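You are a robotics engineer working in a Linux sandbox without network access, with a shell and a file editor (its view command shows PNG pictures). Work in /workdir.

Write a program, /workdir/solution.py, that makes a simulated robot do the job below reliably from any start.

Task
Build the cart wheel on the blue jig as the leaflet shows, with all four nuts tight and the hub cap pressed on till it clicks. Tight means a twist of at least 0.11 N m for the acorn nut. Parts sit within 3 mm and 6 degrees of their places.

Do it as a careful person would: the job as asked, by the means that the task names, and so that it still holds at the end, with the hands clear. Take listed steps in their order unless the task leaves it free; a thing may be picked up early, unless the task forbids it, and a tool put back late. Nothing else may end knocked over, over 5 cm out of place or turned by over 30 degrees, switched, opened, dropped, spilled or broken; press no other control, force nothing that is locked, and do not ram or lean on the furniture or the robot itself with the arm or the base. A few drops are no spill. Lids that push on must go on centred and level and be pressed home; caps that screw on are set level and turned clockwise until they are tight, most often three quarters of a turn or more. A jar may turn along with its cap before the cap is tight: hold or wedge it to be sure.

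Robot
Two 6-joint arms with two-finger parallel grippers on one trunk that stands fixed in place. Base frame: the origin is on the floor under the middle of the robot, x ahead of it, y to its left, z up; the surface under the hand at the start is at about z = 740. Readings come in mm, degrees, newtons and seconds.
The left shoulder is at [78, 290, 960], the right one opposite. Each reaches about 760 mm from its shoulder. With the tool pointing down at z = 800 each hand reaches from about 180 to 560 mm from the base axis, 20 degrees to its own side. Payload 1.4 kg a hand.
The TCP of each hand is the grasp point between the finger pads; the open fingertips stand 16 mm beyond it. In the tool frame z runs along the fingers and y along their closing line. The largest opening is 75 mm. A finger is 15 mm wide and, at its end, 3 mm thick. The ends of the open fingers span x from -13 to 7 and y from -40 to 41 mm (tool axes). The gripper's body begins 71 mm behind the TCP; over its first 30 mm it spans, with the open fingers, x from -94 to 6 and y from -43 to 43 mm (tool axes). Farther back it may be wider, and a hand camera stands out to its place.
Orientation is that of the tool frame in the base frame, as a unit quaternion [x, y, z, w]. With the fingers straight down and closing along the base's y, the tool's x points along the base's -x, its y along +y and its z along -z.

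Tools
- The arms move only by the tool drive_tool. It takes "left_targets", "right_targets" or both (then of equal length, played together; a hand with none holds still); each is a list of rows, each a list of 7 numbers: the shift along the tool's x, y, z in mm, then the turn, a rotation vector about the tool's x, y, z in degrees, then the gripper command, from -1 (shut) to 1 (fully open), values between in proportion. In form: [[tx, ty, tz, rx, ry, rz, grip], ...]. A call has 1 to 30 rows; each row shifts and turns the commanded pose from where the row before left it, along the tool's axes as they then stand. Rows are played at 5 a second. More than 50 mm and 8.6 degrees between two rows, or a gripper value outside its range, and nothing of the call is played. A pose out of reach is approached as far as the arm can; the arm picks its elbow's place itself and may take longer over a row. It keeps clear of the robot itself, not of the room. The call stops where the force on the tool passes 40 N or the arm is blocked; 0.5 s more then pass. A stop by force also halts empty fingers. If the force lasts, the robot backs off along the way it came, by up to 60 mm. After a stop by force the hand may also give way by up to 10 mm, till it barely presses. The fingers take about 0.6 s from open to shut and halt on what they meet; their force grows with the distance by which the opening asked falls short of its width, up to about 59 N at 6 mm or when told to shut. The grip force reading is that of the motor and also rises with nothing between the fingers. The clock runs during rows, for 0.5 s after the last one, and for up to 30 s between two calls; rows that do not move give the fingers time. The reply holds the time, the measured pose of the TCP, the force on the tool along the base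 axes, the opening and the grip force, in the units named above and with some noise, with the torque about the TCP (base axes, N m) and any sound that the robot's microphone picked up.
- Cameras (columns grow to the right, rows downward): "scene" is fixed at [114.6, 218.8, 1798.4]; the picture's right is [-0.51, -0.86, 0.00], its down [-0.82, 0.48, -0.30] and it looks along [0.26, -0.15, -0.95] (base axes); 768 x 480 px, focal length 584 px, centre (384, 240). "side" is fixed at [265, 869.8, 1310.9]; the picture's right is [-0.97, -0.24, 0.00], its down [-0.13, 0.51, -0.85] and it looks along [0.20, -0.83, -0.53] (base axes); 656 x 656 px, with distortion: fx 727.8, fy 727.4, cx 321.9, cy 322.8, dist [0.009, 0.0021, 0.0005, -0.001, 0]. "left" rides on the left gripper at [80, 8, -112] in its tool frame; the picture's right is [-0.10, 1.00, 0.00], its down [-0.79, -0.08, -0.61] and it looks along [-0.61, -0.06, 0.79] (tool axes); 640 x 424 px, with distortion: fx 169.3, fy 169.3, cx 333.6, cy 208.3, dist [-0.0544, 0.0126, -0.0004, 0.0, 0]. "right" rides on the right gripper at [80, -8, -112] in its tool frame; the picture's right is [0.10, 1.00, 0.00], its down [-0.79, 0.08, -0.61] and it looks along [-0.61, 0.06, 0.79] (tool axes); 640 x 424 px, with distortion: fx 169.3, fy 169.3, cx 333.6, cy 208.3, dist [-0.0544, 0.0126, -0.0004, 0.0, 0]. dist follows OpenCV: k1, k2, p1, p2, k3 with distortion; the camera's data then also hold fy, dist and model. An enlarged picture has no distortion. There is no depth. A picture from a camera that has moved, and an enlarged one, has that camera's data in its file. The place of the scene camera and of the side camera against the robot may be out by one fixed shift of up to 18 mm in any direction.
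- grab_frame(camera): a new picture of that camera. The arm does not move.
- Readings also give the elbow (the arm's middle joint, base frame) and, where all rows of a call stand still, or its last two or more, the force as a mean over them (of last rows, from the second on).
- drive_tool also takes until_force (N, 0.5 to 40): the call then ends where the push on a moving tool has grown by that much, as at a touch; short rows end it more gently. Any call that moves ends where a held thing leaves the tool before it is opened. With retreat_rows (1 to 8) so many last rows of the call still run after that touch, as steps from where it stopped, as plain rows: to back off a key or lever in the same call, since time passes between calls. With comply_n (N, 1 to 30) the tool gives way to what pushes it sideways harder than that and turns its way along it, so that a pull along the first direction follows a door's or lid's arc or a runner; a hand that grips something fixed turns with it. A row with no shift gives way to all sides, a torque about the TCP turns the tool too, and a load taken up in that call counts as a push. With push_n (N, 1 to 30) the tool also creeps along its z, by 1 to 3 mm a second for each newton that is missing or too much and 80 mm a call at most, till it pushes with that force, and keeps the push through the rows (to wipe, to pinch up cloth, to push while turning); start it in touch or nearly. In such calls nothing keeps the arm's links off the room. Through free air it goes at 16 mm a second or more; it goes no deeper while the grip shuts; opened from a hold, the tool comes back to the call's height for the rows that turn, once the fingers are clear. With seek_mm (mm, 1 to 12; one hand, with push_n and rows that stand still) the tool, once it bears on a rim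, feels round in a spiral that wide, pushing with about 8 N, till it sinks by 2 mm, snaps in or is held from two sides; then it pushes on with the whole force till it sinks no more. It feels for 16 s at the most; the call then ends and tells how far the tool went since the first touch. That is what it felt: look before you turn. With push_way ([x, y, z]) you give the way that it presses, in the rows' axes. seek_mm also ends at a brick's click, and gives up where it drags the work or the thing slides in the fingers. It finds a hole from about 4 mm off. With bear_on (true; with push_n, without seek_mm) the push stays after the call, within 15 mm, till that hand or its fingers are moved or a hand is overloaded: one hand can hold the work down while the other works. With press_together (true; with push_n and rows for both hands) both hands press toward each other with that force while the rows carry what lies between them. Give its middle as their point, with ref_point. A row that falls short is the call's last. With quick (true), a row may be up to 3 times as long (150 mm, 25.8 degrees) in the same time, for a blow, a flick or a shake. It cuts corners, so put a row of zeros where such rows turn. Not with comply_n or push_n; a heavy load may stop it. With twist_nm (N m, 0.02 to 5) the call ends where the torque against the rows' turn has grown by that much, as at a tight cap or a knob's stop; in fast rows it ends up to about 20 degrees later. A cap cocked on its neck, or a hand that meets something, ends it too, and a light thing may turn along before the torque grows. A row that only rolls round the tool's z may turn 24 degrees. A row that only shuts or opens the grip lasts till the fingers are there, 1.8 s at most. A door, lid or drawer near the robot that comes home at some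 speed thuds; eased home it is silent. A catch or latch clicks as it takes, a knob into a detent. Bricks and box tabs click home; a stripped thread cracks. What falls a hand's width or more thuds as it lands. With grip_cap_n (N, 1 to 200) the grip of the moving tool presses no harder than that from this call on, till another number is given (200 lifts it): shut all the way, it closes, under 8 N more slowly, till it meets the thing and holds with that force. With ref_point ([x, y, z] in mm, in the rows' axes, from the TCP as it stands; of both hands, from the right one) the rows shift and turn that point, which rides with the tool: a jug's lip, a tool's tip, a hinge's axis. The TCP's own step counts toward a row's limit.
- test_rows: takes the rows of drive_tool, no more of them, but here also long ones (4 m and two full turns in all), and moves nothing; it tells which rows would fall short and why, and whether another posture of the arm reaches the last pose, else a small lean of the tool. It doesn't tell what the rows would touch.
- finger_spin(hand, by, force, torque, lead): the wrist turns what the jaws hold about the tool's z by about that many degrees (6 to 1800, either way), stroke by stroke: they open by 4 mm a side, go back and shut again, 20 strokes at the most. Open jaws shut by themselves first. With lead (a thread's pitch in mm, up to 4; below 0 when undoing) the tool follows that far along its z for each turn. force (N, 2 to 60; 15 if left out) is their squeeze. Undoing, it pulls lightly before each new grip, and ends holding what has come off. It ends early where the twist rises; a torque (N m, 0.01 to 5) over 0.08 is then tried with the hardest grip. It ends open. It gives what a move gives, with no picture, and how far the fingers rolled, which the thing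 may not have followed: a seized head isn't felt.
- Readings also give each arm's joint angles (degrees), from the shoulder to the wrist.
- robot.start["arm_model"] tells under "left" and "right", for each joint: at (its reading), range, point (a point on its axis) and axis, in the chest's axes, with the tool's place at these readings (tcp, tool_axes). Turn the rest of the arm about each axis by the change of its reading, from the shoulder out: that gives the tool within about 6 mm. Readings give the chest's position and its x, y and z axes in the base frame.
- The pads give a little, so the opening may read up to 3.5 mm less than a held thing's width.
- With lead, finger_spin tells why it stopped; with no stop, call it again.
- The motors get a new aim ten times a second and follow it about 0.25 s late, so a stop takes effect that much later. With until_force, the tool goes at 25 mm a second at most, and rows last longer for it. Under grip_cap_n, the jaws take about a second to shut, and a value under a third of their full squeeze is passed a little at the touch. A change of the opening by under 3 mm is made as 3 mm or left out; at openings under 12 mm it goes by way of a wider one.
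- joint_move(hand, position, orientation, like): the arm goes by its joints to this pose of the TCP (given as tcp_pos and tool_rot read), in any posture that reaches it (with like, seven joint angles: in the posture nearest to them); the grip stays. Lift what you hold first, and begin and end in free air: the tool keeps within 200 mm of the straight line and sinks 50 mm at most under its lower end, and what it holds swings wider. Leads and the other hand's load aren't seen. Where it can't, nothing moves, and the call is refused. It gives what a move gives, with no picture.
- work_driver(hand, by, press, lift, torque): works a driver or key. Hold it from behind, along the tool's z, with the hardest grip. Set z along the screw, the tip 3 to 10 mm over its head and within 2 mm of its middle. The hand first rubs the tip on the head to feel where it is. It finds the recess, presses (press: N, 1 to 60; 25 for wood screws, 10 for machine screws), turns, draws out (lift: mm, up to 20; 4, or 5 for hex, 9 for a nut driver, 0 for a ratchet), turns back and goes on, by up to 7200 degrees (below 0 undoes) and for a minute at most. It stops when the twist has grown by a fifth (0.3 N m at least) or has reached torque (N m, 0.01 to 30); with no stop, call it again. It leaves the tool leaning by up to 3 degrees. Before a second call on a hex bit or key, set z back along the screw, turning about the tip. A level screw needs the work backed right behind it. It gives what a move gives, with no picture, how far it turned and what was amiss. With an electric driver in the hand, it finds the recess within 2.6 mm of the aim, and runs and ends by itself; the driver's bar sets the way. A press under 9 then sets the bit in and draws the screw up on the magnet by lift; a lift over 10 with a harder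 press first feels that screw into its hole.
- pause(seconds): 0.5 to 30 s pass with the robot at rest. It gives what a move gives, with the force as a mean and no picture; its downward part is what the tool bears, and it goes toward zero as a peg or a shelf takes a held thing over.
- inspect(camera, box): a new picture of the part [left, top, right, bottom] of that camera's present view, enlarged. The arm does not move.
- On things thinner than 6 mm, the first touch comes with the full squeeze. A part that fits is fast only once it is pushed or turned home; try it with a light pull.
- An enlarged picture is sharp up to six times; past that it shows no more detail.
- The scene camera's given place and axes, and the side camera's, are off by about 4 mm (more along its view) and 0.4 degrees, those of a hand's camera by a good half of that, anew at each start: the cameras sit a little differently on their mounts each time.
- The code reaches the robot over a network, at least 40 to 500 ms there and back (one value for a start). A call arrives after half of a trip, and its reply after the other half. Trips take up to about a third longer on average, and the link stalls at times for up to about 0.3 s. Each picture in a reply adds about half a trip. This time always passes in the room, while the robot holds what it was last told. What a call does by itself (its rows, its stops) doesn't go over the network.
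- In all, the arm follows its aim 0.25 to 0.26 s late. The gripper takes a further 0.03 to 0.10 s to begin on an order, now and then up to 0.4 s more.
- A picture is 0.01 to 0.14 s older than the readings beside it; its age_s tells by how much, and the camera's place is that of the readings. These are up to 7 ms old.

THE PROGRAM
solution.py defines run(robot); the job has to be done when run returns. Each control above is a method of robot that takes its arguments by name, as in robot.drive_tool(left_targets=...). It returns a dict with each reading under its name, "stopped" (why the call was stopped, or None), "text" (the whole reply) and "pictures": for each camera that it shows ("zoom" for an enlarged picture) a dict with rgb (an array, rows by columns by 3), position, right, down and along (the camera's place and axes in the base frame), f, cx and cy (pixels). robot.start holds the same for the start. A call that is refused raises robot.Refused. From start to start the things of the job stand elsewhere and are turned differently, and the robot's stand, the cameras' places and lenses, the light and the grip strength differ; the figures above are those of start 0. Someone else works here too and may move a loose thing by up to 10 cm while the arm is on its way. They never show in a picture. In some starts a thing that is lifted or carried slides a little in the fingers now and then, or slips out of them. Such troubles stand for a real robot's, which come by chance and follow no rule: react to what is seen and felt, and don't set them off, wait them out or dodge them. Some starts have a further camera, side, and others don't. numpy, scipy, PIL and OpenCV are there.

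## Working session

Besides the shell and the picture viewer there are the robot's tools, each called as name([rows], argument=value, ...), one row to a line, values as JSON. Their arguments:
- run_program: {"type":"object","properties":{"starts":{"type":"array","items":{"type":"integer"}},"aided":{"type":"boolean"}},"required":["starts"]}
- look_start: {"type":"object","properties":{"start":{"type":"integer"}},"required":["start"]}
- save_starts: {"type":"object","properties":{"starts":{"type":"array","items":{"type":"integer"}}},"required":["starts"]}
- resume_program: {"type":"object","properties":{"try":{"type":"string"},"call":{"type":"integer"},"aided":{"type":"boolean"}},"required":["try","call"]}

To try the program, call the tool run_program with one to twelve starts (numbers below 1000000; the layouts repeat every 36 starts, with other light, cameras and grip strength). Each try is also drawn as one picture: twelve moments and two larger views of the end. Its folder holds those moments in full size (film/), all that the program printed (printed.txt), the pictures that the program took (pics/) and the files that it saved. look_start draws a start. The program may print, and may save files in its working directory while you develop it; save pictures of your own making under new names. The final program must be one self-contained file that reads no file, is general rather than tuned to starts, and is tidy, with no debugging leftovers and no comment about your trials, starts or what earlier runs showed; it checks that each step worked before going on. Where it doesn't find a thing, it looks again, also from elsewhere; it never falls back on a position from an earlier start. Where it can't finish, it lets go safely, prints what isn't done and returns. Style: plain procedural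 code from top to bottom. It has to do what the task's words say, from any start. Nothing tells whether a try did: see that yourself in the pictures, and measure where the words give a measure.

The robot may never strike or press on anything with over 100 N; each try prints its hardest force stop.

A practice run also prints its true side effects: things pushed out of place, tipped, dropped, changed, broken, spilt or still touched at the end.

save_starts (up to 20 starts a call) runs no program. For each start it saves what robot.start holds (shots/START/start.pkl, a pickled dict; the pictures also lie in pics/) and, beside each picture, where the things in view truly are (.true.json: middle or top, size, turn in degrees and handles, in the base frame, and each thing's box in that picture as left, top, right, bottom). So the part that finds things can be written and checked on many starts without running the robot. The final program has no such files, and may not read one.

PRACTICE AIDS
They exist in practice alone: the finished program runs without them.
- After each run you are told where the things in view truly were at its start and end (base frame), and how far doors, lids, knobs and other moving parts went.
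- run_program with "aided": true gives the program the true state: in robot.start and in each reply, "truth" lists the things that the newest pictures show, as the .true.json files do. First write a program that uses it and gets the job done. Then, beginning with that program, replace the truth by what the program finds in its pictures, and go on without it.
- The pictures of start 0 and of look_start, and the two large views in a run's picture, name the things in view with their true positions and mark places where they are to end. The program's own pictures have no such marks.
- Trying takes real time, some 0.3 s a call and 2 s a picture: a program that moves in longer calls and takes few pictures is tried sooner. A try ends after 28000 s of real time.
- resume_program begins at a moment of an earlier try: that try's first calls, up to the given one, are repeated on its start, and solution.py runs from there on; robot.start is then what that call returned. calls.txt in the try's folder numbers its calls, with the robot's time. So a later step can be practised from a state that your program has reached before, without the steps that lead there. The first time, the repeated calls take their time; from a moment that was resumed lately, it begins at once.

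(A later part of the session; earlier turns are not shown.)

run_program(starts=[2,4,5,9,10,11,12,13,14,15,16,17])

```text
start 2: the program ran to its end; ended at 1348 s after 822 calls; force stops 0; side effects: none; picture: runs/042_start2/film.png
truly, at the start (base frame, mm): 
truly, at the end (base frame, mm): red rim half middle [510.0, 24.0, 778.0], turned -90.0 degrees; white rim half middle [511.0, 25.0, 793.0], turned -90.0 degrees; ribbed cart tire middle [510.0, 25.0, 776.0], turned -92.0 degrees; flanged bearing middle [510.0, 25.0, 760.0], turned 172.0 degrees; flanged bearing middle [510.0, 25.0, 801.0], turned -54.0 degrees; brass spacer middle [510.0, 25.0, 780.0], turned -137.0 degrees; orange dust seal middle [364.0, -395.0, 744.0], turned -108.0 degrees; rim bolt middle [538.0, -3.0, 788.0], turned -90.0 degrees; yellow zinc washer middle [538.0, -3.0, 789.0], turned -129.0 degrees; rim bolt middle [481.0, -3.0, 788.0], turned -90.0 degrees; yellow zinc washer middle [537.0, 53.0, 789.0], turned -117.0 degrees; rim bolt middle [481.0, 53.0, 788.0], turned -90.0 degrees; yellow zinc washer middle [481.0, -3.0, 789.0], turned -1.0 degrees; rim bolt middle [538.0, 53.0, 788.0], turned -90.0 degrees; yellow zinc washer middle [645.0, 58.0, 754.0], turned -73.0 degrees; acorn nut middle [434.0, -344.0, 751.0], turned -5.0 degrees
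TROUBLE 13 Trouble('no washer was found')

start 4: the program ran to its end; ended at 1156 s after 840 calls; force stops 0; side effects: none; picture: runs/042_start4/film.png
truly, at the start (base frame, mm): red rim half middle [383.0, -230.0, 766.0], turned -94.0 degrees; white rim half middle [573.0, -222.0, 748.0], turned -99.0 degrees; ribbed cart tire middle [418.0, 259.0, 761.0], turned -92.0 degrees; flanged bearing middle [351.0, 417.0, 746.0], turned -76.0 degrees; flanged bearing middle [567.0, 429.0, 746.0], turned -24.0 degrees; brass spacer middle [489.0, 406.0, 754.0], turned -116.0 degrees; orange dust seal middle [414.0, -413.0, 744.0], turned -79.0 degrees; rim bolt middle [461.0, 122.0, 751.0], turned -112.0 degrees; yellow zinc washer middle [592.0, 236.0, 758.0], turned -73.0 degrees; rim bolt middle [317.0, 71.0, 751.0], turned -93.0 degrees; yellow zinc washer middle [605.0, 195.0, 758.0], turned -73.0 degrees; rim bolt middle [395.0, -74.0, 751.0], turned -93.0 degrees; yellow zinc washer middle [617.0, 155.0, 758.0], turned -73.0 degrees; rim bolt middle [384.0, -127.0, 751.0], turned -63.0 degrees; yellow zinc washer middle [630.0, 115.0, 758.0], turned -73.0 degrees; acorn nut middle [446.0, -344.0, 751.0], turned -15.0 degrees
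truly, at the end (base frame, mm): red rim half middle [509.0, 25.0, 778.0], turned -90.0 degrees; white rim half middle [510.0, 24.0, 793.0], turned -89.0 degrees; ribbed cart tire middle [510.0, 25.0, 776.0], turned -114.0 degrees; flanged bearing middle [510.0, 25.0, 760.0], turned -148.0 degrees; flanged bearing middle [510.0, 25.0, 801.0], turned -66.0 degrees; brass spacer middle [510.0, 25.0, 780.0], turned -166.0 degrees; orange dust seal middle [414.0, -413.0, 744.0], turned -79.0 degrees; rim bolt middle [482.0, 53.0, 788.0], turned -90.0 degrees; yellow zinc washer middle [520.0, -4.0, 789.0], turned -170.0 degrees; rim bolt middle [538.0, -3.0, 788.0], turned -90.0 degrees; yellow zinc washer middle [538.0, -3.0, 789.0], turned -62.0 degrees; rim bolt middle [482.0, -4.0, 788.0], turned -90.0 degrees; yellow zinc washer middle [539.0, 124.0, 741.0], turned -68.0 degrees; rim bolt middle [538.0, 53.0, 788.0], turned -29.0 degrees; yellow zinc washer middle [631.0, 112.0, 758.0], turned -73.0 degrees; acorn nut middle [446.0, -344.0, 751.0], turned -15.0 degrees
the washer has slipped out of the fingers
TROUBLE 11 Trouble('no hand can take the washer')

start 5: the program ran to its end; ended at 2586 s after 1657 calls; force stops 0; side effects: none; picture: runs/042_start5/film.png
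truly, at the start (base frame, mm): red rim half middle [414.0, -186.0, 766.0], turned -81.0 degrees; white rim half middle [599.0, -214.0, 748.0], turned -105.0 degrees; ribbed cart tire middle [434.0, 271.0, 761.0], turned -82.0 degrees; flanged bearing middle [392.0, 484.0, 746.0], turned -81.0 degrees; flanged bearing middle [513.0, 457.0, 746.0], turned -36.0 degrees; brass spacer middle [629.0, 364.0, 754.0], turned -100.0 degrees; orange dust seal middle [342.0, -356.0, 744.0], turned -112.0 degrees; rim bolt middle [404.0, 11.0, 751.0], turned -96.0 degrees; yellow zinc washer middle [639.0, 239.0, 758.0], turned -85.0 degrees; rim bolt middle [344.0, 42.0, 751.0], turned -65.0 degrees; yellow zinc washer middle [643.0, 197.0, 758.0], turned -85.0 degrees; rim bolt middle [343.0, -22.0, 751.0], turned -117.0 degrees; yellow zinc washer middle [646.0, 155.0, 758.0], turned -85.0 degrees; rim bolt middle [387.0, -24.0, 751.0], turned -96.0 degrees; yellow zinc washer middle [649.0, 113.0, 758.0], turned -85.0 degrees; acorn nut middle [477.0, -297.0, 751.0], turned -4.0 degrees
truly, at the end (base frame, mm): red rim half middle [510.0, 25.0, 778.0], turned -91.0 degrees; white rim half middle [510.0, 25.0, 793.0], turned -89.0 degrees; ribbed cart tire middle [510.0, 25.0, 776.0], turned -92.0 degrees; flanged bearing middle [510.0, 25.0, 760.0], turned -154.0 degrees; flanged bearing middle [510.0, 25.0, 801.0], turned -85.0 degrees; brass spacer middle [509.0, 25.0, 780.0], turned -141.0 degrees; orange dust seal middle [511.0, 25.0, 811.0], turned -68.0 degrees; rim bolt middle [482.0, -3.0, 788.0], turned -98.0 degrees; yellow zinc washer middle [538.0, -4.0, 789.0], turned -129.0 degrees; rim bolt middle [538.0, -3.0, 788.0], turned -98.0 degrees; yellow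 zinc washer middle [538.0, 53.0, 789.0], turned -45.0 degrees; rim bolt middle [482.0, 53.0, 788.0], turned -39.0 degrees; yellow zinc washer middle [481.0, -3.0, 789.0], turned -96.0 degrees; rim bolt middle [538.0, 53.0, 788.0], turned -88.0 degrees; yellow zinc washer middle [482.0, 54.0, 789.0], turned -101.0 degrees; acorn nut middle [482.0, -3.0, 802.0], turned 86.0 degrees
the seal does not go into its place

start 9: the program ran to its end; ended at 980 s after 642 calls; force stops 0; side effects: none; picture: runs/042_start9/film.png
truly, at the start (base frame, mm): red rim half middle [397.0, -161.0, 766.0], turned -93.0 degrees; white rim half middle [603.0, -168.0, 748.0], turned -90.0 degrees; ribbed cart tire middle [417.0, 271.0, 761.0], turned -92.0 degrees; flanged bearing middle [403.0, 486.0, 746.0], turned -84.0 degrees; flanged bearing middle [453.0, 429.0, 746.0], turned -29.0 degrees; brass spacer middle [586.0, 345.0, 754.0], turned -58.0 degrees; orange dust seal middle [431.0, -405.0, 744.0], turned -121.0 degrees; rim bolt middle [382.0, 98.0, 751.0], turned -106.0 degrees; yellow zinc washer middle [590.0, 194.0, 758.0], turned -71.0 degrees; rim bolt middle [358.0, 137.0, 751.0], turned -79.0 degrees; yellow zinc washer middle [603.0, 155.0, 758.0], turned -72.0 degrees; rim bolt middle [358.0, -15.0, 751.0], turned -106.0 degrees; yellow zinc washer middle [616.0, 115.0, 758.0], turned -72.0 degrees; rim bolt middle [340.0, 42.0, 751.0], turned -69.0 degrees; yellow zinc washer middle [630.0, 75.0, 758.0], turned -72.0 degrees; acorn nut middle [362.0, -292.0, 751.0], turned -7.0 degrees
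truly, at the end (base frame, mm): red rim half middle [510.0, 25.0, 778.0], turned -90.0 degrees; white rim half middle [510.0, 25.0, 793.0], turned -90.0 degrees; ribbed cart tire middle [510.0, 25.0, 776.0], turned -107.0 degrees; flanged bearing middle [510.0, 25.0, 760.0], turned -155.0 degrees; flanged bearing middle [510.0, 25.0, 801.0], turned -73.0 degrees; brass spacer middle [510.0, 25.0, 780.0], turned -95.0 degrees; orange dust seal middle [431.0, -405.0, 744.0], turned -121.0 degrees; rim bolt middle [482.0, 54.0, 788.0], turned -89.0 degrees; yellow zinc washer middle [537.0, -3.0, 789.0], turned -129.0 degrees; rim bolt middle [538.0, 53.0, 788.0], turned -90.0 degrees; yellow zinc washer middle [537.0, 53.0, 789.0], turned -48.0 degrees; rim bolt middle [481.0, -3.0, 788.0], turned -90.0 degrees; yellow zinc washer middle [481.0, -3.0, 789.0], turned -111.0 degrees; rim bolt middle [538.0, -3.0, 788.0], turned -90.0 degrees; yellow zinc washer middle [630.0, 75.0, 758.0], turned -72.0 degrees; acorn nut middle [362.0, -292.0, 751.0], turned -7.0 degrees
TROUBLE 13 Trouble('the washer does not get onto its seat')

start 10: the program ran to its end; ended at 1594 s after 971 calls; force stops 0; side effects: none; picture: runs/042_start10/film.png
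truly, at the start (base frame, mm): red rim half middle [402.0, -172.0, 766.0], turned -86.0 degrees; white rim half middle [600.0, -162.0, 748.0], turned -55.0 degrees; ribbed cart tire middle [448.0, 277.0, 761.0], turned -95.0 degrees; flanged bearing middle [378.0, 459.0, 746.0], turned -62.0 degrees; flanged bearing middle [444.0, 441.0, 746.0], turned -6.0 degrees; brass spacer middle [542.0, 475.0, 754.0], turned -63.0 degrees; orange dust seal middle [355.0, -376.0, 744.0], turned -70.0 degrees; rim bolt middle [394.0, 76.0, 751.0], turned -72.0 degrees; yellow zinc washer middle [641.0, 250.0, 758.0], turned -74.0 degrees; rim bolt middle [472.0, 132.0, 751.0], turned -86.0 degrees; yellow zinc washer middle [653.0, 210.0, 758.0], turned -74.0 degrees; rim bolt middle [358.0, 17.0, 751.0], turned -91.0 degrees; yellow zinc washer middle [665.0, 169.0, 758.0], turned -74.0 degrees; rim bolt middle [402.0, 19.0, 751.0], turned -94.0 degrees; yellow zinc washer middle [676.0, 129.0, 758.0], turned -74.0 degrees; acorn nut middle [434.0, -337.0, 751.0], turned -34.0 degrees
truly, at the end (base frame, mm): red rim half middle [510.0, 25.0, 778.0], turned -90.0 degrees; white rim half middle [510.0, 25.0, 793.0], turned -1.0 degrees; ribbed cart tire middle [510.0, 25.0, 776.0], turned -116.0 degrees; flanged bearing middle [510.0, 25.0, 760.0], turned -132.0 degrees; flanged bearing middle [510.0, 25.0, 802.0], turned -51.0 degrees; brass spacer middle [510.0, 25.0, 780.0], turned -112.0 degrees; orange dust seal middle [355.0, -376.0, 744.0], turned -70.0 degrees; rim bolt middle [538.0, 53.0, 788.0], turned -30.0 degrees; yellow zinc washer middle [538.0, -3.0, 789.0], turned -134.0 degrees; rim bolt middle [481.0, 54.0, 788.0], turned -90.0 degrees; yellow zinc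 washer middle [538.0, 53.0, 789.0], turned -98.0 degrees; rim bolt middle [538.0, -3.0, 788.0], turned -90.0 degrees; yellow zinc washer middle [481.0, -3.0, 789.0], turned -167.0 degrees; rim bolt middle [481.0, -3.0, 788.0], turned -90.0 degrees; yellow zinc washer middle [482.0, 54.0, 789.0], turned -97.0 degrees; acorn nut middle [434.0, -337.0, 751.0], turned -34.0 degrees
the upper bearing has slipped out of the fingers
TROUBLE 14 Trouble('a nut does not get tight')

start 11: the program ran to its end; ended at 891 s after 599 calls; force stops 0; side effects: none; picture: runs/042_start11/film.png
truly, at the start (base frame, mm): red rim half middle [421.0, -223.0, 766.0], turned -83.0 degrees; white rim half middle [587.0, -217.0, 748.0], turned -88.0 degrees; ribbed cart tire middle [434.0, 262.0, 761.0], turned -98.0 degrees; flanged bearing middle [349.0, 421.0, 746.0], turned -87.0 degrees; flanged bearing middle [506.0, 444.0, 746.0], turned 19.0 degrees; brass spacer middle [617.0, 381.0, 754.0], turned -121.0 degrees; orange dust seal middle [405.0, -354.0, 744.0], turned -106.0 degrees; rim bolt middle [318.0, -24.0, 751.0], turned -95.0 degrees; yellow zinc washer middle [627.0, 215.0, 758.0], turned -94.0 degrees; rim bolt middle [414.0, 20.0, 751.0], turned -57.0 degrees; yellow zinc washer middle [624.0, 173.0, 758.0], turned -94.0 degrees; rim bolt middle [397.0, -106.0, 751.0], turned -51.0 degrees; yellow zinc washer middle [621.0, 131.0, 758.0], turned -94.0 degrees; rim bolt middle [371.0, -20.0, 751.0], turned -81.0 degrees; yellow zinc washer middle [618.0, 89.0, 758.0], turned -94.0 degrees; acorn nut middle [456.0, -345.0, 751.0], turned -21.0 degrees
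truly, at the end (base frame, mm): red rim half middle [510.0, 25.0, 778.0], turned -92.0 degrees; white rim half middle [510.0, 24.0, 793.0], turned -91.0 degrees; ribbed cart tire middle [509.0, 24.0, 776.0], turned -102.0 degrees; flanged bearing middle [510.0, 25.0, 760.0], turned -157.0 degrees; flanged bearing middle [510.0, 25.0, 801.0], turned -33.0 degrees; brass spacer middle [510.0, 25.0, 780.0], turned -162.0 degrees; orange dust seal middle [405.0, -354.0, 744.0], turned -106.0 degrees; rim bolt middle [538.0, -4.0, 788.0], turned -90.0 degrees; yellow zinc washer middle [627.0, 215.0, 758.0], turned -94.0 degrees; rim bolt middle [482.0, 53.0, 788.0], turned -90.0 degrees; yellow zinc washer middle [624.0, 173.0, 758.0], turned -94.0 degrees; rim bolt middle [481.0, -3.0, 788.0], turned -29.0 degrees; yellow zinc washer middle [621.0, 131.0, 758.0], turned -94.0 degrees; rim bolt middle [539.0, 53.0, 788.0], turned -90.0 degrees; yellow zinc washer middle [605.0, 95.0, 749.0], turned -117.0 degrees; acorn nut middle [456.0, -345.0, 751.0], turned -21.0 degrees
TROUBLE 10 Trouble('no hand can take the washer')

start 12: the program ran to its end; ended at 2523 s after 1508 calls; force stops 0; side effects: none; picture: runs/042_start12/film.png
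truly, at the start (base frame, mm): red rim half middle [390.0, -202.0, 766.0], turned -93.0 degrees; white rim half middle [592.0, -140.0, 748.0], turned -91.0 degrees; ribbed cart tire middle [418.0, 265.0, 761.0], turned -88.0 degrees; flanged bearing middle [356.0, 441.0, 746.0], turned -73.0 degrees; flanged bearing middle [526.0, 412.0, 746.0], turned 1.0 degrees; brass spacer middle [498.0, 465.0, 754.0], turned -84.0 degrees; orange dust seal middle [344.0, -377.0, 744.0], turned -66.0 degrees; rim bolt middle [443.0, 132.0, 751.0], turned -80.0 degrees; yellow zinc washer middle [570.0, 328.0, 758.0], turned -86.0 degrees; rim bolt middle [333.0, 106.0, 751.0], turned -95.0 degrees; yellow zinc washer middle [573.0, 286.0, 758.0], turned -86.0 degrees; rim bolt middle [405.0, -71.0, 751.0], turned -77.0 degrees; yellow zinc washer middle [576.0, 244.0, 758.0], turned -86.0 degrees; rim bolt middle [349.0, 16.0, 751.0], turned -87.0 degrees; yellow zinc washer middle [579.0, 202.0, 758.0], turned -86.0 degrees; acorn nut middle [452.0, -320.0, 751.0], turned -15.0 degrees
truly, at the end (base frame, mm): red rim half middle [510.0, 25.0, 778.0], turned -91.0 degrees; white rim half middle [510.0, 25.0, 793.0], turned -89.0 degrees; ribbed cart tire middle [510.0, 25.0, 776.0], turned -85.0 degrees; flanged bearing middle [510.0, 25.0, 760.0], turned -149.0 degrees; flanged bearing middle [510.0, 25.0, 801.0], turned -41.0 degrees; brass spacer middle [510.0, 25.0, 780.0], turned -137.0 degrees; orange dust seal middle [509.0, 25.0, 811.0], turned -10.0 degrees; rim bolt middle [482.0, 53.0, 788.0], turned -98.0 degrees; yellow zinc washer middle [481.0, -3.0, 789.0], turned -64.0 degrees; rim bolt middle [538.0, -3.0, 788.0], turned -97.0 degrees; yellow zinc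 washer middle [538.0, -4.0, 789.0], turned -114.0 degrees; rim bolt middle [482.0, -3.0, 788.0], turned -98.0 degrees; yellow zinc washer middle [482.0, 54.0, 789.0], turned -20.0 degrees; rim bolt middle [538.0, 53.0, 788.0], turned -97.0 degrees; yellow zinc washer middle [538.0, 53.0, 789.0], turned -111.0 degrees; acorn nut middle [538.0, -3.0, 802.0], turned 85.0 degrees

start 13: the program ran to its end; ended at 949 s after 647 calls; force stops 0; side effects: none; picture: runs/042_start13/film.png
truly, at the start (base frame, mm): red rim half middle [406.0, -217.0, 766.0], turned -90.0 degrees; white rim half middle [589.0, -148.0, 748.0], turned -69.0 degrees; ribbed cart tire middle [456.0, 272.0, 761.0], turned -81.0 degrees; flanged bearing middle [376.0, 445.0, 746.0], turned -65.0 degrees; flanged bearing middle [452.0, 458.0, 746.0], turned -5.0 degrees; brass spacer middle [515.0, 428.0, 754.0], turned -62.0 degrees; orange dust seal middle [342.0, -324.0, 744.0], turned -92.0 degrees; rim bolt middle [338.0, 89.0, 751.0], turned -121.0 degrees; yellow zinc washer middle [629.0, 195.0, 758.0], turned -81.0 degrees; rim bolt middle [374.0, 124.0, 751.0], turned -89.0 degrees; yellow zinc washer middle [636.0, 154.0, 758.0], turned -81.0 degrees; rim bolt middle [373.0, -34.0, 751.0], turned -82.0 degrees; yellow zinc washer middle [642.0, 112.0, 758.0], turned -81.0 degrees; rim bolt middle [399.0, 19.0, 751.0], turned -59.0 degrees; yellow zinc washer middle [649.0, 71.0, 758.0], turned -81.0 degrees; acorn nut middle [462.0, -313.0, 751.0], turned -14.0 degrees
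truly, at the end (base frame, mm): red rim half middle [510.0, 25.0, 778.0], turned -91.0 degrees; white rim half middle [511.0, 26.0, 793.0], turned -1.0 degrees; ribbed cart tire middle [510.0, 25.0, 776.0], turned -93.0 degrees; flanged bearing middle [510.0, 25.0, 760.0], turned -136.0 degrees; flanged bearing middle [510.0, 25.0, 801.0], turned -55.0 degrees; brass spacer middle [510.0, 25.0, 780.0], turned -106.0 degrees; orange dust seal middle [342.0, -324.0, 744.0], turned -92.0 degrees; rim bolt middle [538.0, -3.0, 788.0], turned -150.0 degrees; yellow zinc washer middle [539.0, -3.0, 789.0], turned 22.0 degrees; rim bolt middle [481.0, -3.0, 788.0], turned -90.0 degrees; yellow zinc washer middle [539.0, 54.0, 789.0], turned -97.0 degrees; rim bolt middle [538.0, 53.0, 788.0], turned -90.0 degrees; yellow zinc washer middle [642.0, 111.0, 758.0], turned -81.0 degrees; rim bolt middle [482.0, 54.0, 788.0], turned -30.0 degrees; yellow zinc washer middle [649.0, 70.0, 758.0], turned -81.0 degrees; acorn nut middle [462.0, -313.0, 751.0], turned -14.0 degrees
the washer has slipped out of the fingers
TROUBLE 12 Trouble('the washer does not get onto its seat')

start 14: the program ran to its end; ended at 1190 s after 901 calls; force stops 0; side effects: none; picture: runs/042_start14/film.png
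truly, at the start (base frame, mm): 
truly, at the end (base frame, mm): red rim half middle [510.0, 75.0, 778.0], turned -90.0 degrees; white rim half middle [509.0, 74.0, 793.0], turned -89.0 degrees; ribbed cart tire middle [510.0, 74.0, 776.0], turned -102.0 degrees; flanged bearing middle [510.0, 75.0, 760.0], turned -164.0 degrees; flanged bearing middle [510.0, 75.0, 801.0], turned -64.0 degrees; brass spacer middle [510.0, 74.0, 780.0], turned -150.0 degrees; orange dust seal middle [336.0, -275.0, 744.0], turned -70.0 degrees; rim bolt middle [481.0, 47.0, 788.0], turned -90.0 degrees; yellow zinc washer middle [481.0, 104.0, 789.0], turned -139.0 degrees; rim bolt middle [481.0, 103.0, 788.0], turned -90.0 degrees; yellow zinc washer middle [481.0, 47.0, 789.0], turned -154.0 degrees; rim bolt middle [538.0, 103.0, 788.0], turned -90.0 degrees; yellow zinc washer middle [537.0, 103.0, 789.0], turned -56.0 degrees; rim bolt middle [539.0, 47.0, 788.0], turned -89.0 degrees; yellow zinc washer middle [538.0, 47.0, 789.0], turned -140.0 degrees; acorn nut middle [539.0, 47.0, 809.0], turned 55.0 degrees
TROUBLE 14 Trouble('a nut does not get tight')

start 15: the program ran to its end; ended at 2151 s after 1497 calls; force stops 0; side effects: none; picture: runs/042_start15/film.png
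truly, at the start (base frame, mm): red rim half middle [408.0, -181.0, 766.0], turned -70.0 degrees; white rim half middle [661.0, -196.0, 748.0], turned -93.0 degrees; ribbed cart tire middle [466.0, 255.0, 761.0], turned -95.0 degrees; flanged bearing middle [373.0, 459.0, 746.0], turned -114.0 degrees; flanged bearing middle [427.0, 455.0, 746.0], turned 0.0 degrees; brass spacer middle [543.0, 421.0, 754.0], turned -116.0 degrees; orange dust seal middle [338.0, -341.0, 744.0], turned -83.0 degrees; rim bolt middle [415.0, -16.0, 751.0], turned -53.0 degrees; yellow zinc washer middle [623.0, 275.0, 758.0], turned -90.0 degrees; rim bolt middle [322.0, -43.0, 751.0], turned -63.0 degrees; yellow zinc washer middle [623.0, 233.0, 758.0], turned -90.0 degrees; rim bolt middle [358.0, -22.0, 751.0], turned -112.0 degrees; yellow zinc washer middle [623.0, 191.0, 758.0], turned -90.0 degrees; rim bolt middle [384.0, 36.0, 751.0], turned -85.0 degrees; yellow zinc washer middle [623.0, 149.0, 758.0], turned -90.0 degrees; acorn nut middle [450.0, -334.0, 751.0], turned 6.0 degrees
truly, at the end (base frame, mm): red rim half middle [510.0, 25.0, 778.0], turned -91.0 degrees; white rim half middle [511.0, 25.0, 793.0], turned -89.0 degrees; ribbed cart tire middle [510.0, 25.0, 776.0], turned -103.0 degrees; flanged bearing middle [510.0, 25.0, 760.0], turned 172.0 degrees; flanged bearing middle [510.0, 25.0, 801.0], turned -58.0 degrees; brass spacer middle [510.0, 25.0, 780.0], turned -160.0 degrees; orange dust seal middle [511.0, 25.0, 811.0], turned -42.0 degrees; rim bolt middle [482.0, 53.0, 788.0], turned -98.0 degrees; yellow zinc washer middle [538.0, 53.0, 789.0], turned 176.0 degrees; rim bolt middle [538.0, -3.0, 788.0], turned -97.0 degrees; yellow zinc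 washer middle [481.0, 54.0, 789.0], turned -63.0 degrees; rim bolt middle [538.0, 53.0, 788.0], turned -97.0 degrees; yellow zinc washer middle [482.0, -3.0, 789.0], turned -138.0 degrees; rim bolt middle [482.0, -3.0, 788.0], turned -98.0 degrees; yellow zinc washer middle [538.0, -4.0, 789.0], turned 153.0 degrees; acorn nut middle [482.0, -3.0, 802.0], turned 151.0 degrees

start 16: the program ran to its end; ended at 633 s after 509 calls; force stops 0; side effects: none; picture: runs/042_start16/film.png
truly, at the start (base frame, mm): red rim half middle [408.0, -216.0, 766.0], turned -108.0 degrees; white rim half middle [620.0, -119.0, 748.0], turned -106.0 degrees; ribbed cart tire middle [449.0, 262.0, 761.0], turned -94.0 degrees; flanged bearing middle [332.0, 450.0, 746.0], turned -99.0 degrees; flanged bearing middle [438.0, 472.0, 746.0], turned -13.0 degrees; brass spacer middle [494.0, 415.0, 754.0], turned -50.0 degrees; orange dust seal middle [347.0, -388.0, 744.0], turned -75.0 degrees; rim bolt middle [393.0, 16.0, 751.0], turned -54.0 degrees; yellow zinc washer middle [702.0, 174.0, 758.0], turned -98.0 degrees; rim bolt middle [414.0, -19.0, 751.0], turned -68.0 degrees; yellow zinc washer middle [695.0, 132.0, 758.0], turned -98.0 degrees; rim bolt middle [404.0, 79.0, 751.0], turned -79.0 degrees; yellow zinc washer middle [689.0, 91.0, 758.0], turned -98.0 degrees; rim bolt middle [380.0, -74.0, 751.0], turned -94.0 degrees; yellow zinc washer middle [683.0, 49.0, 758.0], turned -98.0 degrees; acorn nut middle [550.0, -276.0, 751.0], turned -37.0 degrees
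truly, at the end (base frame, mm): red rim half middle [510.0, 25.0, 778.0], turned -90.0 degrees; white rim half middle [510.0, 26.0, 793.0], turned -91.0 degrees; ribbed cart tire middle [509.0, 26.0, 776.0], turned -115.0 degrees; flanged bearing middle [510.0, 25.0, 760.0], turned 180.0 degrees; flanged bearing middle [510.0, 25.0, 801.0], turned -75.0 degrees; brass spacer middle [510.0, 25.0, 780.0], turned -105.0 degrees; orange dust seal middle [347.0, -388.0, 744.0], turned -75.0 degrees; rim bolt middle [538.0, 53.0, 788.0], turned -30.0 degrees; yellow zinc washer middle [702.0, 174.0, 758.0], turned -98.0 degrees; rim bolt middle [481.0, 53.0, 788.0], turned -90.0 degrees; yellow zinc washer middle [695.0, 132.0, 758.0], turned -98.0 degrees; rim bolt middle [481.0, -3.0, 788.0], turned -90.0 degrees; yellow zinc washer middle [689.0, 91.0, 758.0], turned -98.0 degrees; rim bolt middle [538.0, -3.0, 788.0], turned -90.0 degrees; yellow zinc washer middle [683.0, 49.0, 758.0], turned -98.0 degrees; acorn nut middle [550.0, -276.0, 751.0], turned -37.0 degrees
TROUBLE 10 Trouble('no hand can take the washer')

start 17: the program ran to its end; ended at 2464 s after 1712 calls; force stops 0; side effects: none; picture: runs/042_start17/film.png
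truly, at the start (base frame, mm): red rim half middle [403.0, -188.0, 766.0], turned -86.0 degrees; white rim half middle [610.0, -152.0, 748.0], turned -87.0 degrees; ribbed cart tire middle [427.0, 274.0, 761.0], turned -96.0 degrees; flanged bearing middle [344.0, 435.0, 746.0], turned -85.0 degrees; flanged bearing middle [500.0, 475.0, 746.0], turned -29.0 degrees; brass spacer middle [594.0, 329.0, 754.0], turned -77.0 degrees; orange dust seal middle [429.0, -313.0, 744.0], turned -64.0 degrees; rim bolt middle [334.0, 88.0, 751.0], turned -92.0 degrees; yellow zinc washer middle [594.0, 273.0, 758.0], turned -96.0 degrees; rim bolt middle [399.0, -6.0, 751.0], turned -79.0 degrees; yellow zinc washer middle [590.0, 232.0, 758.0], turned -96.0 degrees; rim bolt middle [410.0, -47.0, 751.0], turned -118.0 degrees; yellow zinc washer middle [585.0, 190.0, 758.0], turned -96.0 degrees; rim bolt middle [323.0, 23.0, 751.0], turned -117.0 degrees; yellow zinc washer middle [581.0, 148.0, 758.0], turned -96.0 degrees; acorn nut middle [374.0, -302.0, 751.0], turned 1.0 degrees
truly, at the end (base frame, mm): red rim half middle [510.0, 25.0, 778.0], turned -89.0 degrees; white rim half middle [511.0, 25.0, 793.0], turned -90.0 degrees; ribbed cart tire middle [510.0, 26.0, 776.0], turned -122.0 degrees; flanged bearing middle [510.0, 25.0, 760.0], turned -154.0 degrees; flanged bearing middle [510.0, 25.0, 801.0], turned -90.0 degrees; brass spacer middle [510.0, 25.0, 780.0], turned -116.0 degrees; orange dust seal middle [481.0, 23.0, 804.0], turned -68.0 degrees; rim bolt middle [538.0, 53.0, 788.0], turned -97.0 degrees; yellow zinc washer middle [481.0, 54.0, 789.0], turned -126.0 degrees; rim bolt middle [482.0, -3.0, 788.0], turned -98.0 degrees; yellow zinc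 washer middle [482.0, -3.0, 789.0], turned -56.0 degrees; rim bolt middle [482.0, 53.0, 788.0], turned -97.0 degrees; yellow zinc washer middle [538.0, 53.0, 789.0], turned 31.0 degrees; rim bolt middle [538.0, -3.0, 788.0], turned -157.0 degrees; yellow zinc washer middle [539.0, -4.0, 789.0], turned -117.0 degrees; acorn nut middle [538.0, -3.0, 802.0], turned 84.0 degrees
the seal does not go into its place
TROUBLE 18 Abort()
```

```bash
cd /workdir; python dev/stats.py 042 2>&1 | cut -c1-200 | grep -v '^      .*hand 0.[89]' | head -60; cat runs/042_start*/log.txt | grep '>>' | sed 's/^\[[^]]*\] *>> //; s/[-0-9.]\+/N/g' | sort | uniq -c | sort -rn | head; grep -H "SLIP\|PUT BACK\|UNSURE" runs/042_start*/log.txt | cut -c1-150 | head -30
```

```text
== bolt 48 find 0.64/0.88/0.99 hand 0.68/0.94/1.00 rest 0.70/0.83/0.91 z -0.06/0.03/0.16 time 49/66 enter 2/2 push 0/7 press 0/0 lost ['10:139', '4:141', '5:97']
      12:176 hand 0.68 [ 1.3 3. -1.1 0.3 -0.1 0. ]
== lower bearing 12 find 0.50/0.92/0.98 hand 0.85/0.94/0.96 rest 0.83/0.85/0.88 z 0.32/0.38/0.57 time 72/94 enter 2/2 push 13/16 press 0/0 lost []
== spacer 12 find 0.70/0.92/0.98 hand 0.65/0.89/0.93 rest 0.79/0.83/0.90 z -0.37/-0.20/-0.03 time 59/67 enter 2/2 push 1/7 press 0/0 lost []
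== red rim half 12 find 0.88/0.94/0.97 hand 0.81/0.93/0.96 rest 0.92/0.94/0.95 z -0.01/0.14/0.28 time 56/77 enter 2/2 push 1/19 press 0/0 lost ['9:329']
== upper bearing 12 find 0.90/0.94/0.96 hand 0.86/0.92/0.95 rest 0.84/0.91/0.94 z 4.94/5.98/6.65 time 92/123 enter 2/3 push 13/19 press 1/3 lost []
== tyre 12 find 0.92/0.97/0.99 hand 0.51/0.96/0.99 rest 0.83/0.95/0.96 z -0.55/-0.20/9.24 time 52/79 enter 2/2 push 1/1 press 0/1 lost []
      11:499 hand 0.51 [ 6.6 2.4 -5.4 2.7 -3.5 0.3]
      12:435 hand 0.74 [ 7.4 3.3 -1.1 3.4 -5.3 0.3]
== white rim half 12 find 0.89/0.93/0.96 hand 0.93/0.95/0.97 rest 0.83/0.94/0.99 z -0.62/-0.18/-0.01 time 58/143 enter 2/2 push 1/1 press 0/0 lost []
== washer 33 find 0.51/0.89/1.00 hand 0.60/0.90/0.97 rest 0.40/0.89/1.00 z -2.53/-0.17/0.11 time 56/197 enter 1/3 push 1/7 press 0/0 lost ['13:558', '13:598', '13:603', '13:608', '13:618', '13:623', '
      2:662 hand 0.6 [-2.9 4.8 0.9 -0. -0.1 -0. ]
      4:601 rest 0.4 [-0.8 -0.1 -2.5 0.1 0. 0. ]
      5:651 hand 0.79 [-6.1 0.2 -5.7 0.6 22.3 -0.1]
== nut 16 find 0.50/0.76/0.92 hand 0.51/0.70/0.89 rest 0.70/0.79/0.88 z 5.83/6.69/6.91 time 302/346 enter 1/2 push 0/0 press 0/0 lost ['15:1247', '17:1021']
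== seal 3 find 0.88/0.97/1.00 hand 0.78/0.81/0.85 rest 0.28/0.88/0.93 z 0.60/0.66/0.90 time 201/291 enter 13/23 push 13/16 press 0/0 lost []
== cap 3 find 0.94/0.97/1.00 hand 0.92/0.97/1.00 rest 0.94/0.96/0.98 z 1.41/1.42/1.50 time 66/81 enter 2/2 push 1/1 press 1/1 lost []
      4 stopped in row N (left hand): the held thing left the tool; the commanded pose is now the measured one
      3 heard: snap
runs/042_start10/log.txt:[388|623s] SLIP [441.89 449.84 766.05]
runs/042_start13/log.txt:[519|759s] SLIP [629.95 191.24 814.73]
runs/042_start16/log.txt:[502|617s] UNSURE [('left', 0.7184495329856873, 217), ('right', 0.41764089465141296, 224)]
runs/042_start17/log.txt:[1505|2153s] PUT BACK the seal does not go into its place
runs/042_start17/log.txt:[1578|2240s] UNSURE [('left', 0.6555955410003662, 397), ('right', 0.13664510846138, 410)]
runs/042_start4/log.txt:[594|795s] SLIP [528.25  16.74 795.53]
runs/042_start5/log.txt:[677|919s] UNSURE [('left', 0.36088424921035767, 70), ('right', 0.8731158375740051, 361)]
runs/042_start5/log.txt:[1505|2372s] PUT BACK the seal does not go into its place
```

```bash
cd /workdir && for s in 9 11; do echo "=== $s"; W=170 ./lg 042_start$s | awk '/STEP 13|STEP 10/{n=NR} {a[NR]=$0} END{for(i=n;i<=NR&&i<n+26;i++)print a[i]}' | grep -v sight; done
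```

```text
=== 9
[603|904s] STEP 13 ('washer', (-28.28, 28.28))
[603|904s] grasp washer ((-24.516582357107506), 'left', (12.876172439174496), 36, 0)
[605|911s] find_again failed 0.00
[608|915s] identify [632.73 89.1 759.] [('seal', 0.4, 76), ('spacer', 0.33, 62), ('washer', 0.81, 36), ('washer', 0.5, 34)]
[608|915s] grasp washer ((-27.61680435288023), 'left', (8.876172439174496), 36, 0)
[610|920s] find_again failed 0.00
[613|925s] identify [633.79 90.08 759.] [('seal', 0.35, 80), ('spacer', 0.34, 61), ('washer', 0.83, 36), ('washer', 0.62, 34)]
[613|925s] grasp washer ((-27.159943870010988), 'left', (16.876172439174496), 42, 0)
[615|930s] find_again failed 0.00
[618|934s] identify [634.57 88.34 759.] [('seal', 0.32, 79), ('spacer', 0.4, 61), ('washer', 0.78, 36), ('washer', 0.56, 34)]
[618|934s] grasp washer ((-27.036995905219882), 'left', (16.876172439174496), 42, 0)
[620|939s] find_again failed 0.00
[623|943s] identify [634.65 88.58 759.] [('seal', 0.36, 80), ('spacer', 0.36, 62), ('washer', 0.81, 36), ('washer', 0.5, 34)]
[623|943s] grasp washer ((-27.297430366425708), 'left', (16.876172439174496), 42, 0)
[625|948s] find_again failed 0.00
[628|952s] identify [627.95 92.33 759.] [('seal', 0.39, 62), ('spacer', 0.31, 57), ('washer', 0.86, 36), ('washer', 0.68, 34)]
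[628|952s] grasp washer ((-22.96037254339695), 'left', (12.876172439174496), 36, 0)
[630|957s] find_again failed 0.00
[633|961s] identify [632.69 90.15 759.] [('seal', 0.31, 76), ('spacer', 0.39, 61), ('washer', 0.94, 36), ('washer', 0.59, 34)]
[633|961s] grasp washer ((-27.478592755506757), 'left', (12.876172439174496), 36, 0)
[635|966s] find_again failed 0.00
[638|971s] identify [635. 89.19 759.] [('seal', 0.35, 79), ('spacer', 0.37, 62), ('washer', 0.86, 36), ('washer', 0.5, 34)]
[638|971s] TROUBLE the washer does not get onto its seat
[638|971s] CHECKPOINT trouble real 1283 cpu 80
TROUBLE 13 Trouble('the washer does not get onto its seat')
=== 11
[556|821s] STEP 10 ('washer', (28.28, -28.28))
[556|821s] grasp washer ((-25.871412178156778), 'left', (-9.271393575654272), 30, 0)
[559|831s] find_again washer 0.97 51 [3.24 -0.17 -4.69 -0.27 -0.35 0.]
[559|831s] grasp washer ((-22.53840984696256), 'left', (-15.809808682554959), 30, 0)
[563|836s] find_again washer 0.84 70 [-0.46 -0.4 3.54 -0.05 -0.01 -0.]
[567|841s] find_again washer 0.93 59 [-0.43 0.33 -1.04 0.05 0.18 -0.]
[571|846s] find_again washer 0.93 55 [0.93 -0.4 -1.09 -0.13 -0.05 0.]
[571|846s] landed [0.55 -0.44 -4.33]
[574|850s] find_again washer 0.85 62 [-0.6 0.02 0.62 -0.05 0.12 0.]
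[574|850s] landed [-1.68 -0.41 -2.6]
[576|852s] find_again washer 0.94 57 [-0.43 0.06 0.38 0.04 0.24 0.]
[576|852s] landed [-2.18 -0.45 -2.21]
[584|862s] find_again washer 0.94 49 [-0.43 -0.35 0.05 0.1 0.22 -0.]
[584|862s] landed [-2.45 -0.47 -1.77]
[584|862s] at grasp [-2.49 0.22 -1.77 0.25 -0.17 -0.5]
[585|865s] closed 0.00 [-2.54 0.23 -1.47 0.26 -0.15 -0.49] [-0.6 -0.4 2.]
[590|872s] identify [623.44 126.1 759.] [('seal', 0.25, 68), ('spacer', 0.33, 60), ('washer', 0.88, 34), ('washer', 0.68, 19)]
[593|876s] identify [598.64 90.28 759.] [('seal', 0.27, 49), ('spacer', 0.21, 54), ('washer', 0.56, 36), ('washer', 0.77, 31)]
[593|876s] grasp washer ((-24.968357645119262), 'left', (-50), 30, 0)
[595|882s] find_again washer 0.92 63 [-5.09 0.24 4.72 -0.25 0. 0.]
[595|882s] grasp washer ((-48.87330824176514), 'left', (-35), 30, 0)
[595|882s] TROUBLE no hand can take the washer
[595|882s] CHECKPOINT trouble real 1117 cpu 77
TROUBLE 10 Trouble('no hand can take the washer')
```

```bash
cd /workdir && show(){ echo "=== $1"; W=150 ./lg 042_start$1 | awk -F'[[|]' -v a=$2 -v b=$3 '$2>=a&&$2<=b' | grep -v "$4"; }; show 13 505 523 zzz; show 13 548 600 'sight\|line\|identify'| head -24; show 2 640 745 'sight\|line\|identify' | tail -32; show 4 575 606 'identify'
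```

```text
=== 13
[506|740s] find_again washer 0.88 78 [1.12 -0.25 -0.55 0.17 0.25 0.]
[508|742s] find_again washer 0.89 79 [0.1 -0.26 -0.19 0.07 0.26 -0.]
[514|749s] find_again washer 0.84 80 [0.93 0.55 -0.77 0.12 0.08 -0.]
[514|749s] landed [1.13 0.56 -0.7]
[514|749s] at grasp [1.03 0.71 -0.7 0.37 -0.12 0.47]
[515|751s] closed 15.80 [0.09 0.64 -0.98 0.33 0.12 0.44] [-2.7 0.4 3.4]
[517|753s] in hand 15.80 0.83 72 [-0.83 -0.05 -1.26 0.12 -0.8 0.] [0.3 0.9 -2.]
[519|759s] >> stopped in row 3 (left hand): the held thing left the tool; the commanded pose is now the measured one
[519|759s] SLIP [629.95 191.24 814.73]
=== 13
[549|798s] enter [-0.59 0.18 7.12 0.55 0.83 0.45] [-2.7 2. 1.3]
[550|802s] lead 1 [-0.82 0.39 -0.21 0.37 0.5 0.48] [0.3 -0.7 4.1]
[556|807s] RESTS washer [-0.58 0.28 -0.32 -0.33 -0.52 0.35] 0.88
[556|807s] CHECKPOINT 11 real 1057 cpu 65
[556|807s] STEP 11 ('washer', (28.28, 28.28))
[556|807s] grasp washer ((-29.24816447081451), 'left', (8.437426610056974), 42, 0)
[558|813s] find_again failed 0.00
[561|817s] grasp washer ((-7.836164242669014), 'left', (-15), 42, 0)
[563|823s] find_again washer 0.88 80 [-10.07 0.33 14.03 0.08 -0.26 -0.]
[563|823s] grasp washer ((-9.653000006242323), 'left', (-5), 42, 0)
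[567|828s] find_again washer 0.89 74 [-0.7 0. 1.59 0.27 -0.01 0.]
[570|831s] find_again washer 0.87 72 [0.16 0.32 0.09 0.31 -0.12 0.]
[574|836s] find_again washer 0.91 72 [-0.46 0.03 -0.51 0.05 -0.14 -0.]
[574|836s] landed [0.05 0.16 0.12]
[574|836s] at grasp [0.06 0.16 0.12 -0.68 -0.26 0.4]
[575|838s] closed 16.60 [-0.21 0.28 0.05 -0.65 -0.2 0.41] [-5.7 1.9 3.]
[577|840s] in hand 16.60 0.92 63 [-0.1 0.12 -0.32 0.04 0.03 0.] [-0.1 0.8 -3.]
[589|852s] enter [-0.71 0.18 7.91 0.69 -0.14 -0.72] [-1.8 2. 0.8]
[590|856s] lead 1 [-0.77 0.23 -0.21 0.76 0.02 -0.72] [0.8 -0.6 4.]
[596|861s] RESTS washer [-0.05 0.5 -0.4 -0.28 -0.08 -0.81] 0.91
[596|861s] CHECKPOINT 12 real 1146 cpu 69
[596|861s] STEP 12 ('washer', (-28.28, -28.28))
[596|861s] grasp washer ((-31.082747043157973), 'left', (8.437426610056974), 42, 0)
=== 2
[641|995s] find_again washer 0.86 69 [-8.75 -8.34 14.01 -0.43 -0.28 0.]
[641|995s] grasp washer ((-26.12344992706626), 'left', (-60), 48, 0)
[644|1000s] find_again washer 0.92 72 [-1.18 1.09 1.28 -0.27 -0.15 -0.]
[646|1002s] find_again washer 0.86 70 [0.13 0.95 -0.7 -0.06 -0.18 0.]
[654|1012s] find_again washer 0.81 68 [0.21 -1.37 0.09 -0.19 -0.17 0.]
[654|1012s] landed [1.23 -1.48 -1.77]
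[659|1018s] find_again washer 0.88 65 [0.04 1.04 1.07 -0.1 -0.2 -0.]
[659|1018s] landed [-0.78 0.08 0.1]
[659|1018s] at grasp [-0.33 0.71 0.1 -1.76 0.21 -0.52]
[660|1021s] closed 16.10 [-0.54 0.85 0.65 -1.73 0.28 -0.48] [-1.3 0.6 2.2]
[662|1023s] in hand 16.10 0.60 66 [-2.89 4.83 0.9 -0.02 -0.1 -0.] [-1. -0.4 -2.7]
[680|1049s] enter [2.97 1.29 9.43 1.62 -4.04 -2.14] [0. 0. 1.3]
[697|1067s] enter [-0.65 1.55 7.13 1.61 0.53 1.85] [-1.2 0.8 2.3]
[698|1071s] lead 1 [-0.48 1.36 0.71 1.07 -0.02 1.84] [-1.1 1.1 4.7]
[704|1077s] RESTS washer [-0.44 0.88 -0.03 -0.21 -0.05 0.7] 0.89
[704|1077s] CHECKPOINT 13 real 1395 cpu 81
[704|1077s] STEP 13 ('washer', (-28.28, 28.28))
=== 4
[577|768s] sight 374 [('jig', 0.69, 106), ('upp', 0.8, 105), ('tyr', 0.6, 158), ('whi', 0.98, 333)] [1.7 0.2 -10.93 0.24 -1.45 1.17] [0.18 -0.6 -1.02]
[577|768s] RESTS white rim half [0.42 -0.81 -0.2 -0.24 0.09 1.11] 0.98
[577|768s] CHECKPOINT 10 real 997 cpu 68
[577|768s] STEP 10 ('washer', (28.28, -28.28))
[577|768s] grasp washer ((-3.896164266505428), 'left', (19.075700031689706), 30, 0)
[579|772s] find_again washer 0.90 69 [1.6 0.58 -4.83 0.16 -0.39 0.]
[579|772s] grasp washer ((-3.7019777819547426), 'left', (18.290021797947077), 24, 0)
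[581|774s] find_again washer 0.88 79 [-0.9 -0.32 0.62 0.13 -0.05 0.]
[584|777s] find_again washer 0.88 81 [-0.15 -0.41 0.31 0.15 0.09 0.]
[586|779s] find_again washer 0.90 79 [-0.12 -0.14 -0.43 0.13 0.26 -0.]
[586|779s] landed [0.26 -0.11 -0.14]
[586|779s] at grasp [0.28 -0.02 -0.14 0.18 -0.71 -0.08]
[587|781s] closed 17.40 [0.25 -0.18 -0.01 0.13 -0.71 -0.07] [-5.1 0.7 2.8]
[589|783s] in hand 17.20 0.93 70 [0.45 0.27 -0.47 0.09 -0.21 -0.] [0.6 -0.3 -2.5]
[593|792s] sight 382 [('upp', 0.66, 155), ('whi', 0.98, 175), ('was', 0.73, 70)] [-3.28 -1.07 0.14 -0.38 1.03 0.] [1.35 -0.58 1.23] [-0.15 0.45 -1.19]
[594|795s] >> stopped in row 7 (left hand): the held thing left the tool; the commanded pose is now the measured one
[594|795s] SLIP [528.25 16.74 795.53]
[598|799s] sight 384 [('upp', 0.62, 232), ('whi', 0.97, 247), ('was', 0.32, 28)] [-0. 0. 0. -0. -0. 0.] [-0.36 -0.35 -0.14] [0.19 0.02 0.05]
[601|802s] sight 386 [('upp', 0.68, 229), ('tyr', 0.99, 102), ('whi', 0.96, 261), ('was', 0.4, 10)] [7.37 2.76 -10.53 0.62 -1.53 0.01] [0.12 -0.02 -0.
[601|802s] RESTS washer [-0.85 -0.1 -2.53 0.06 0.01 0.01] 0.40
```

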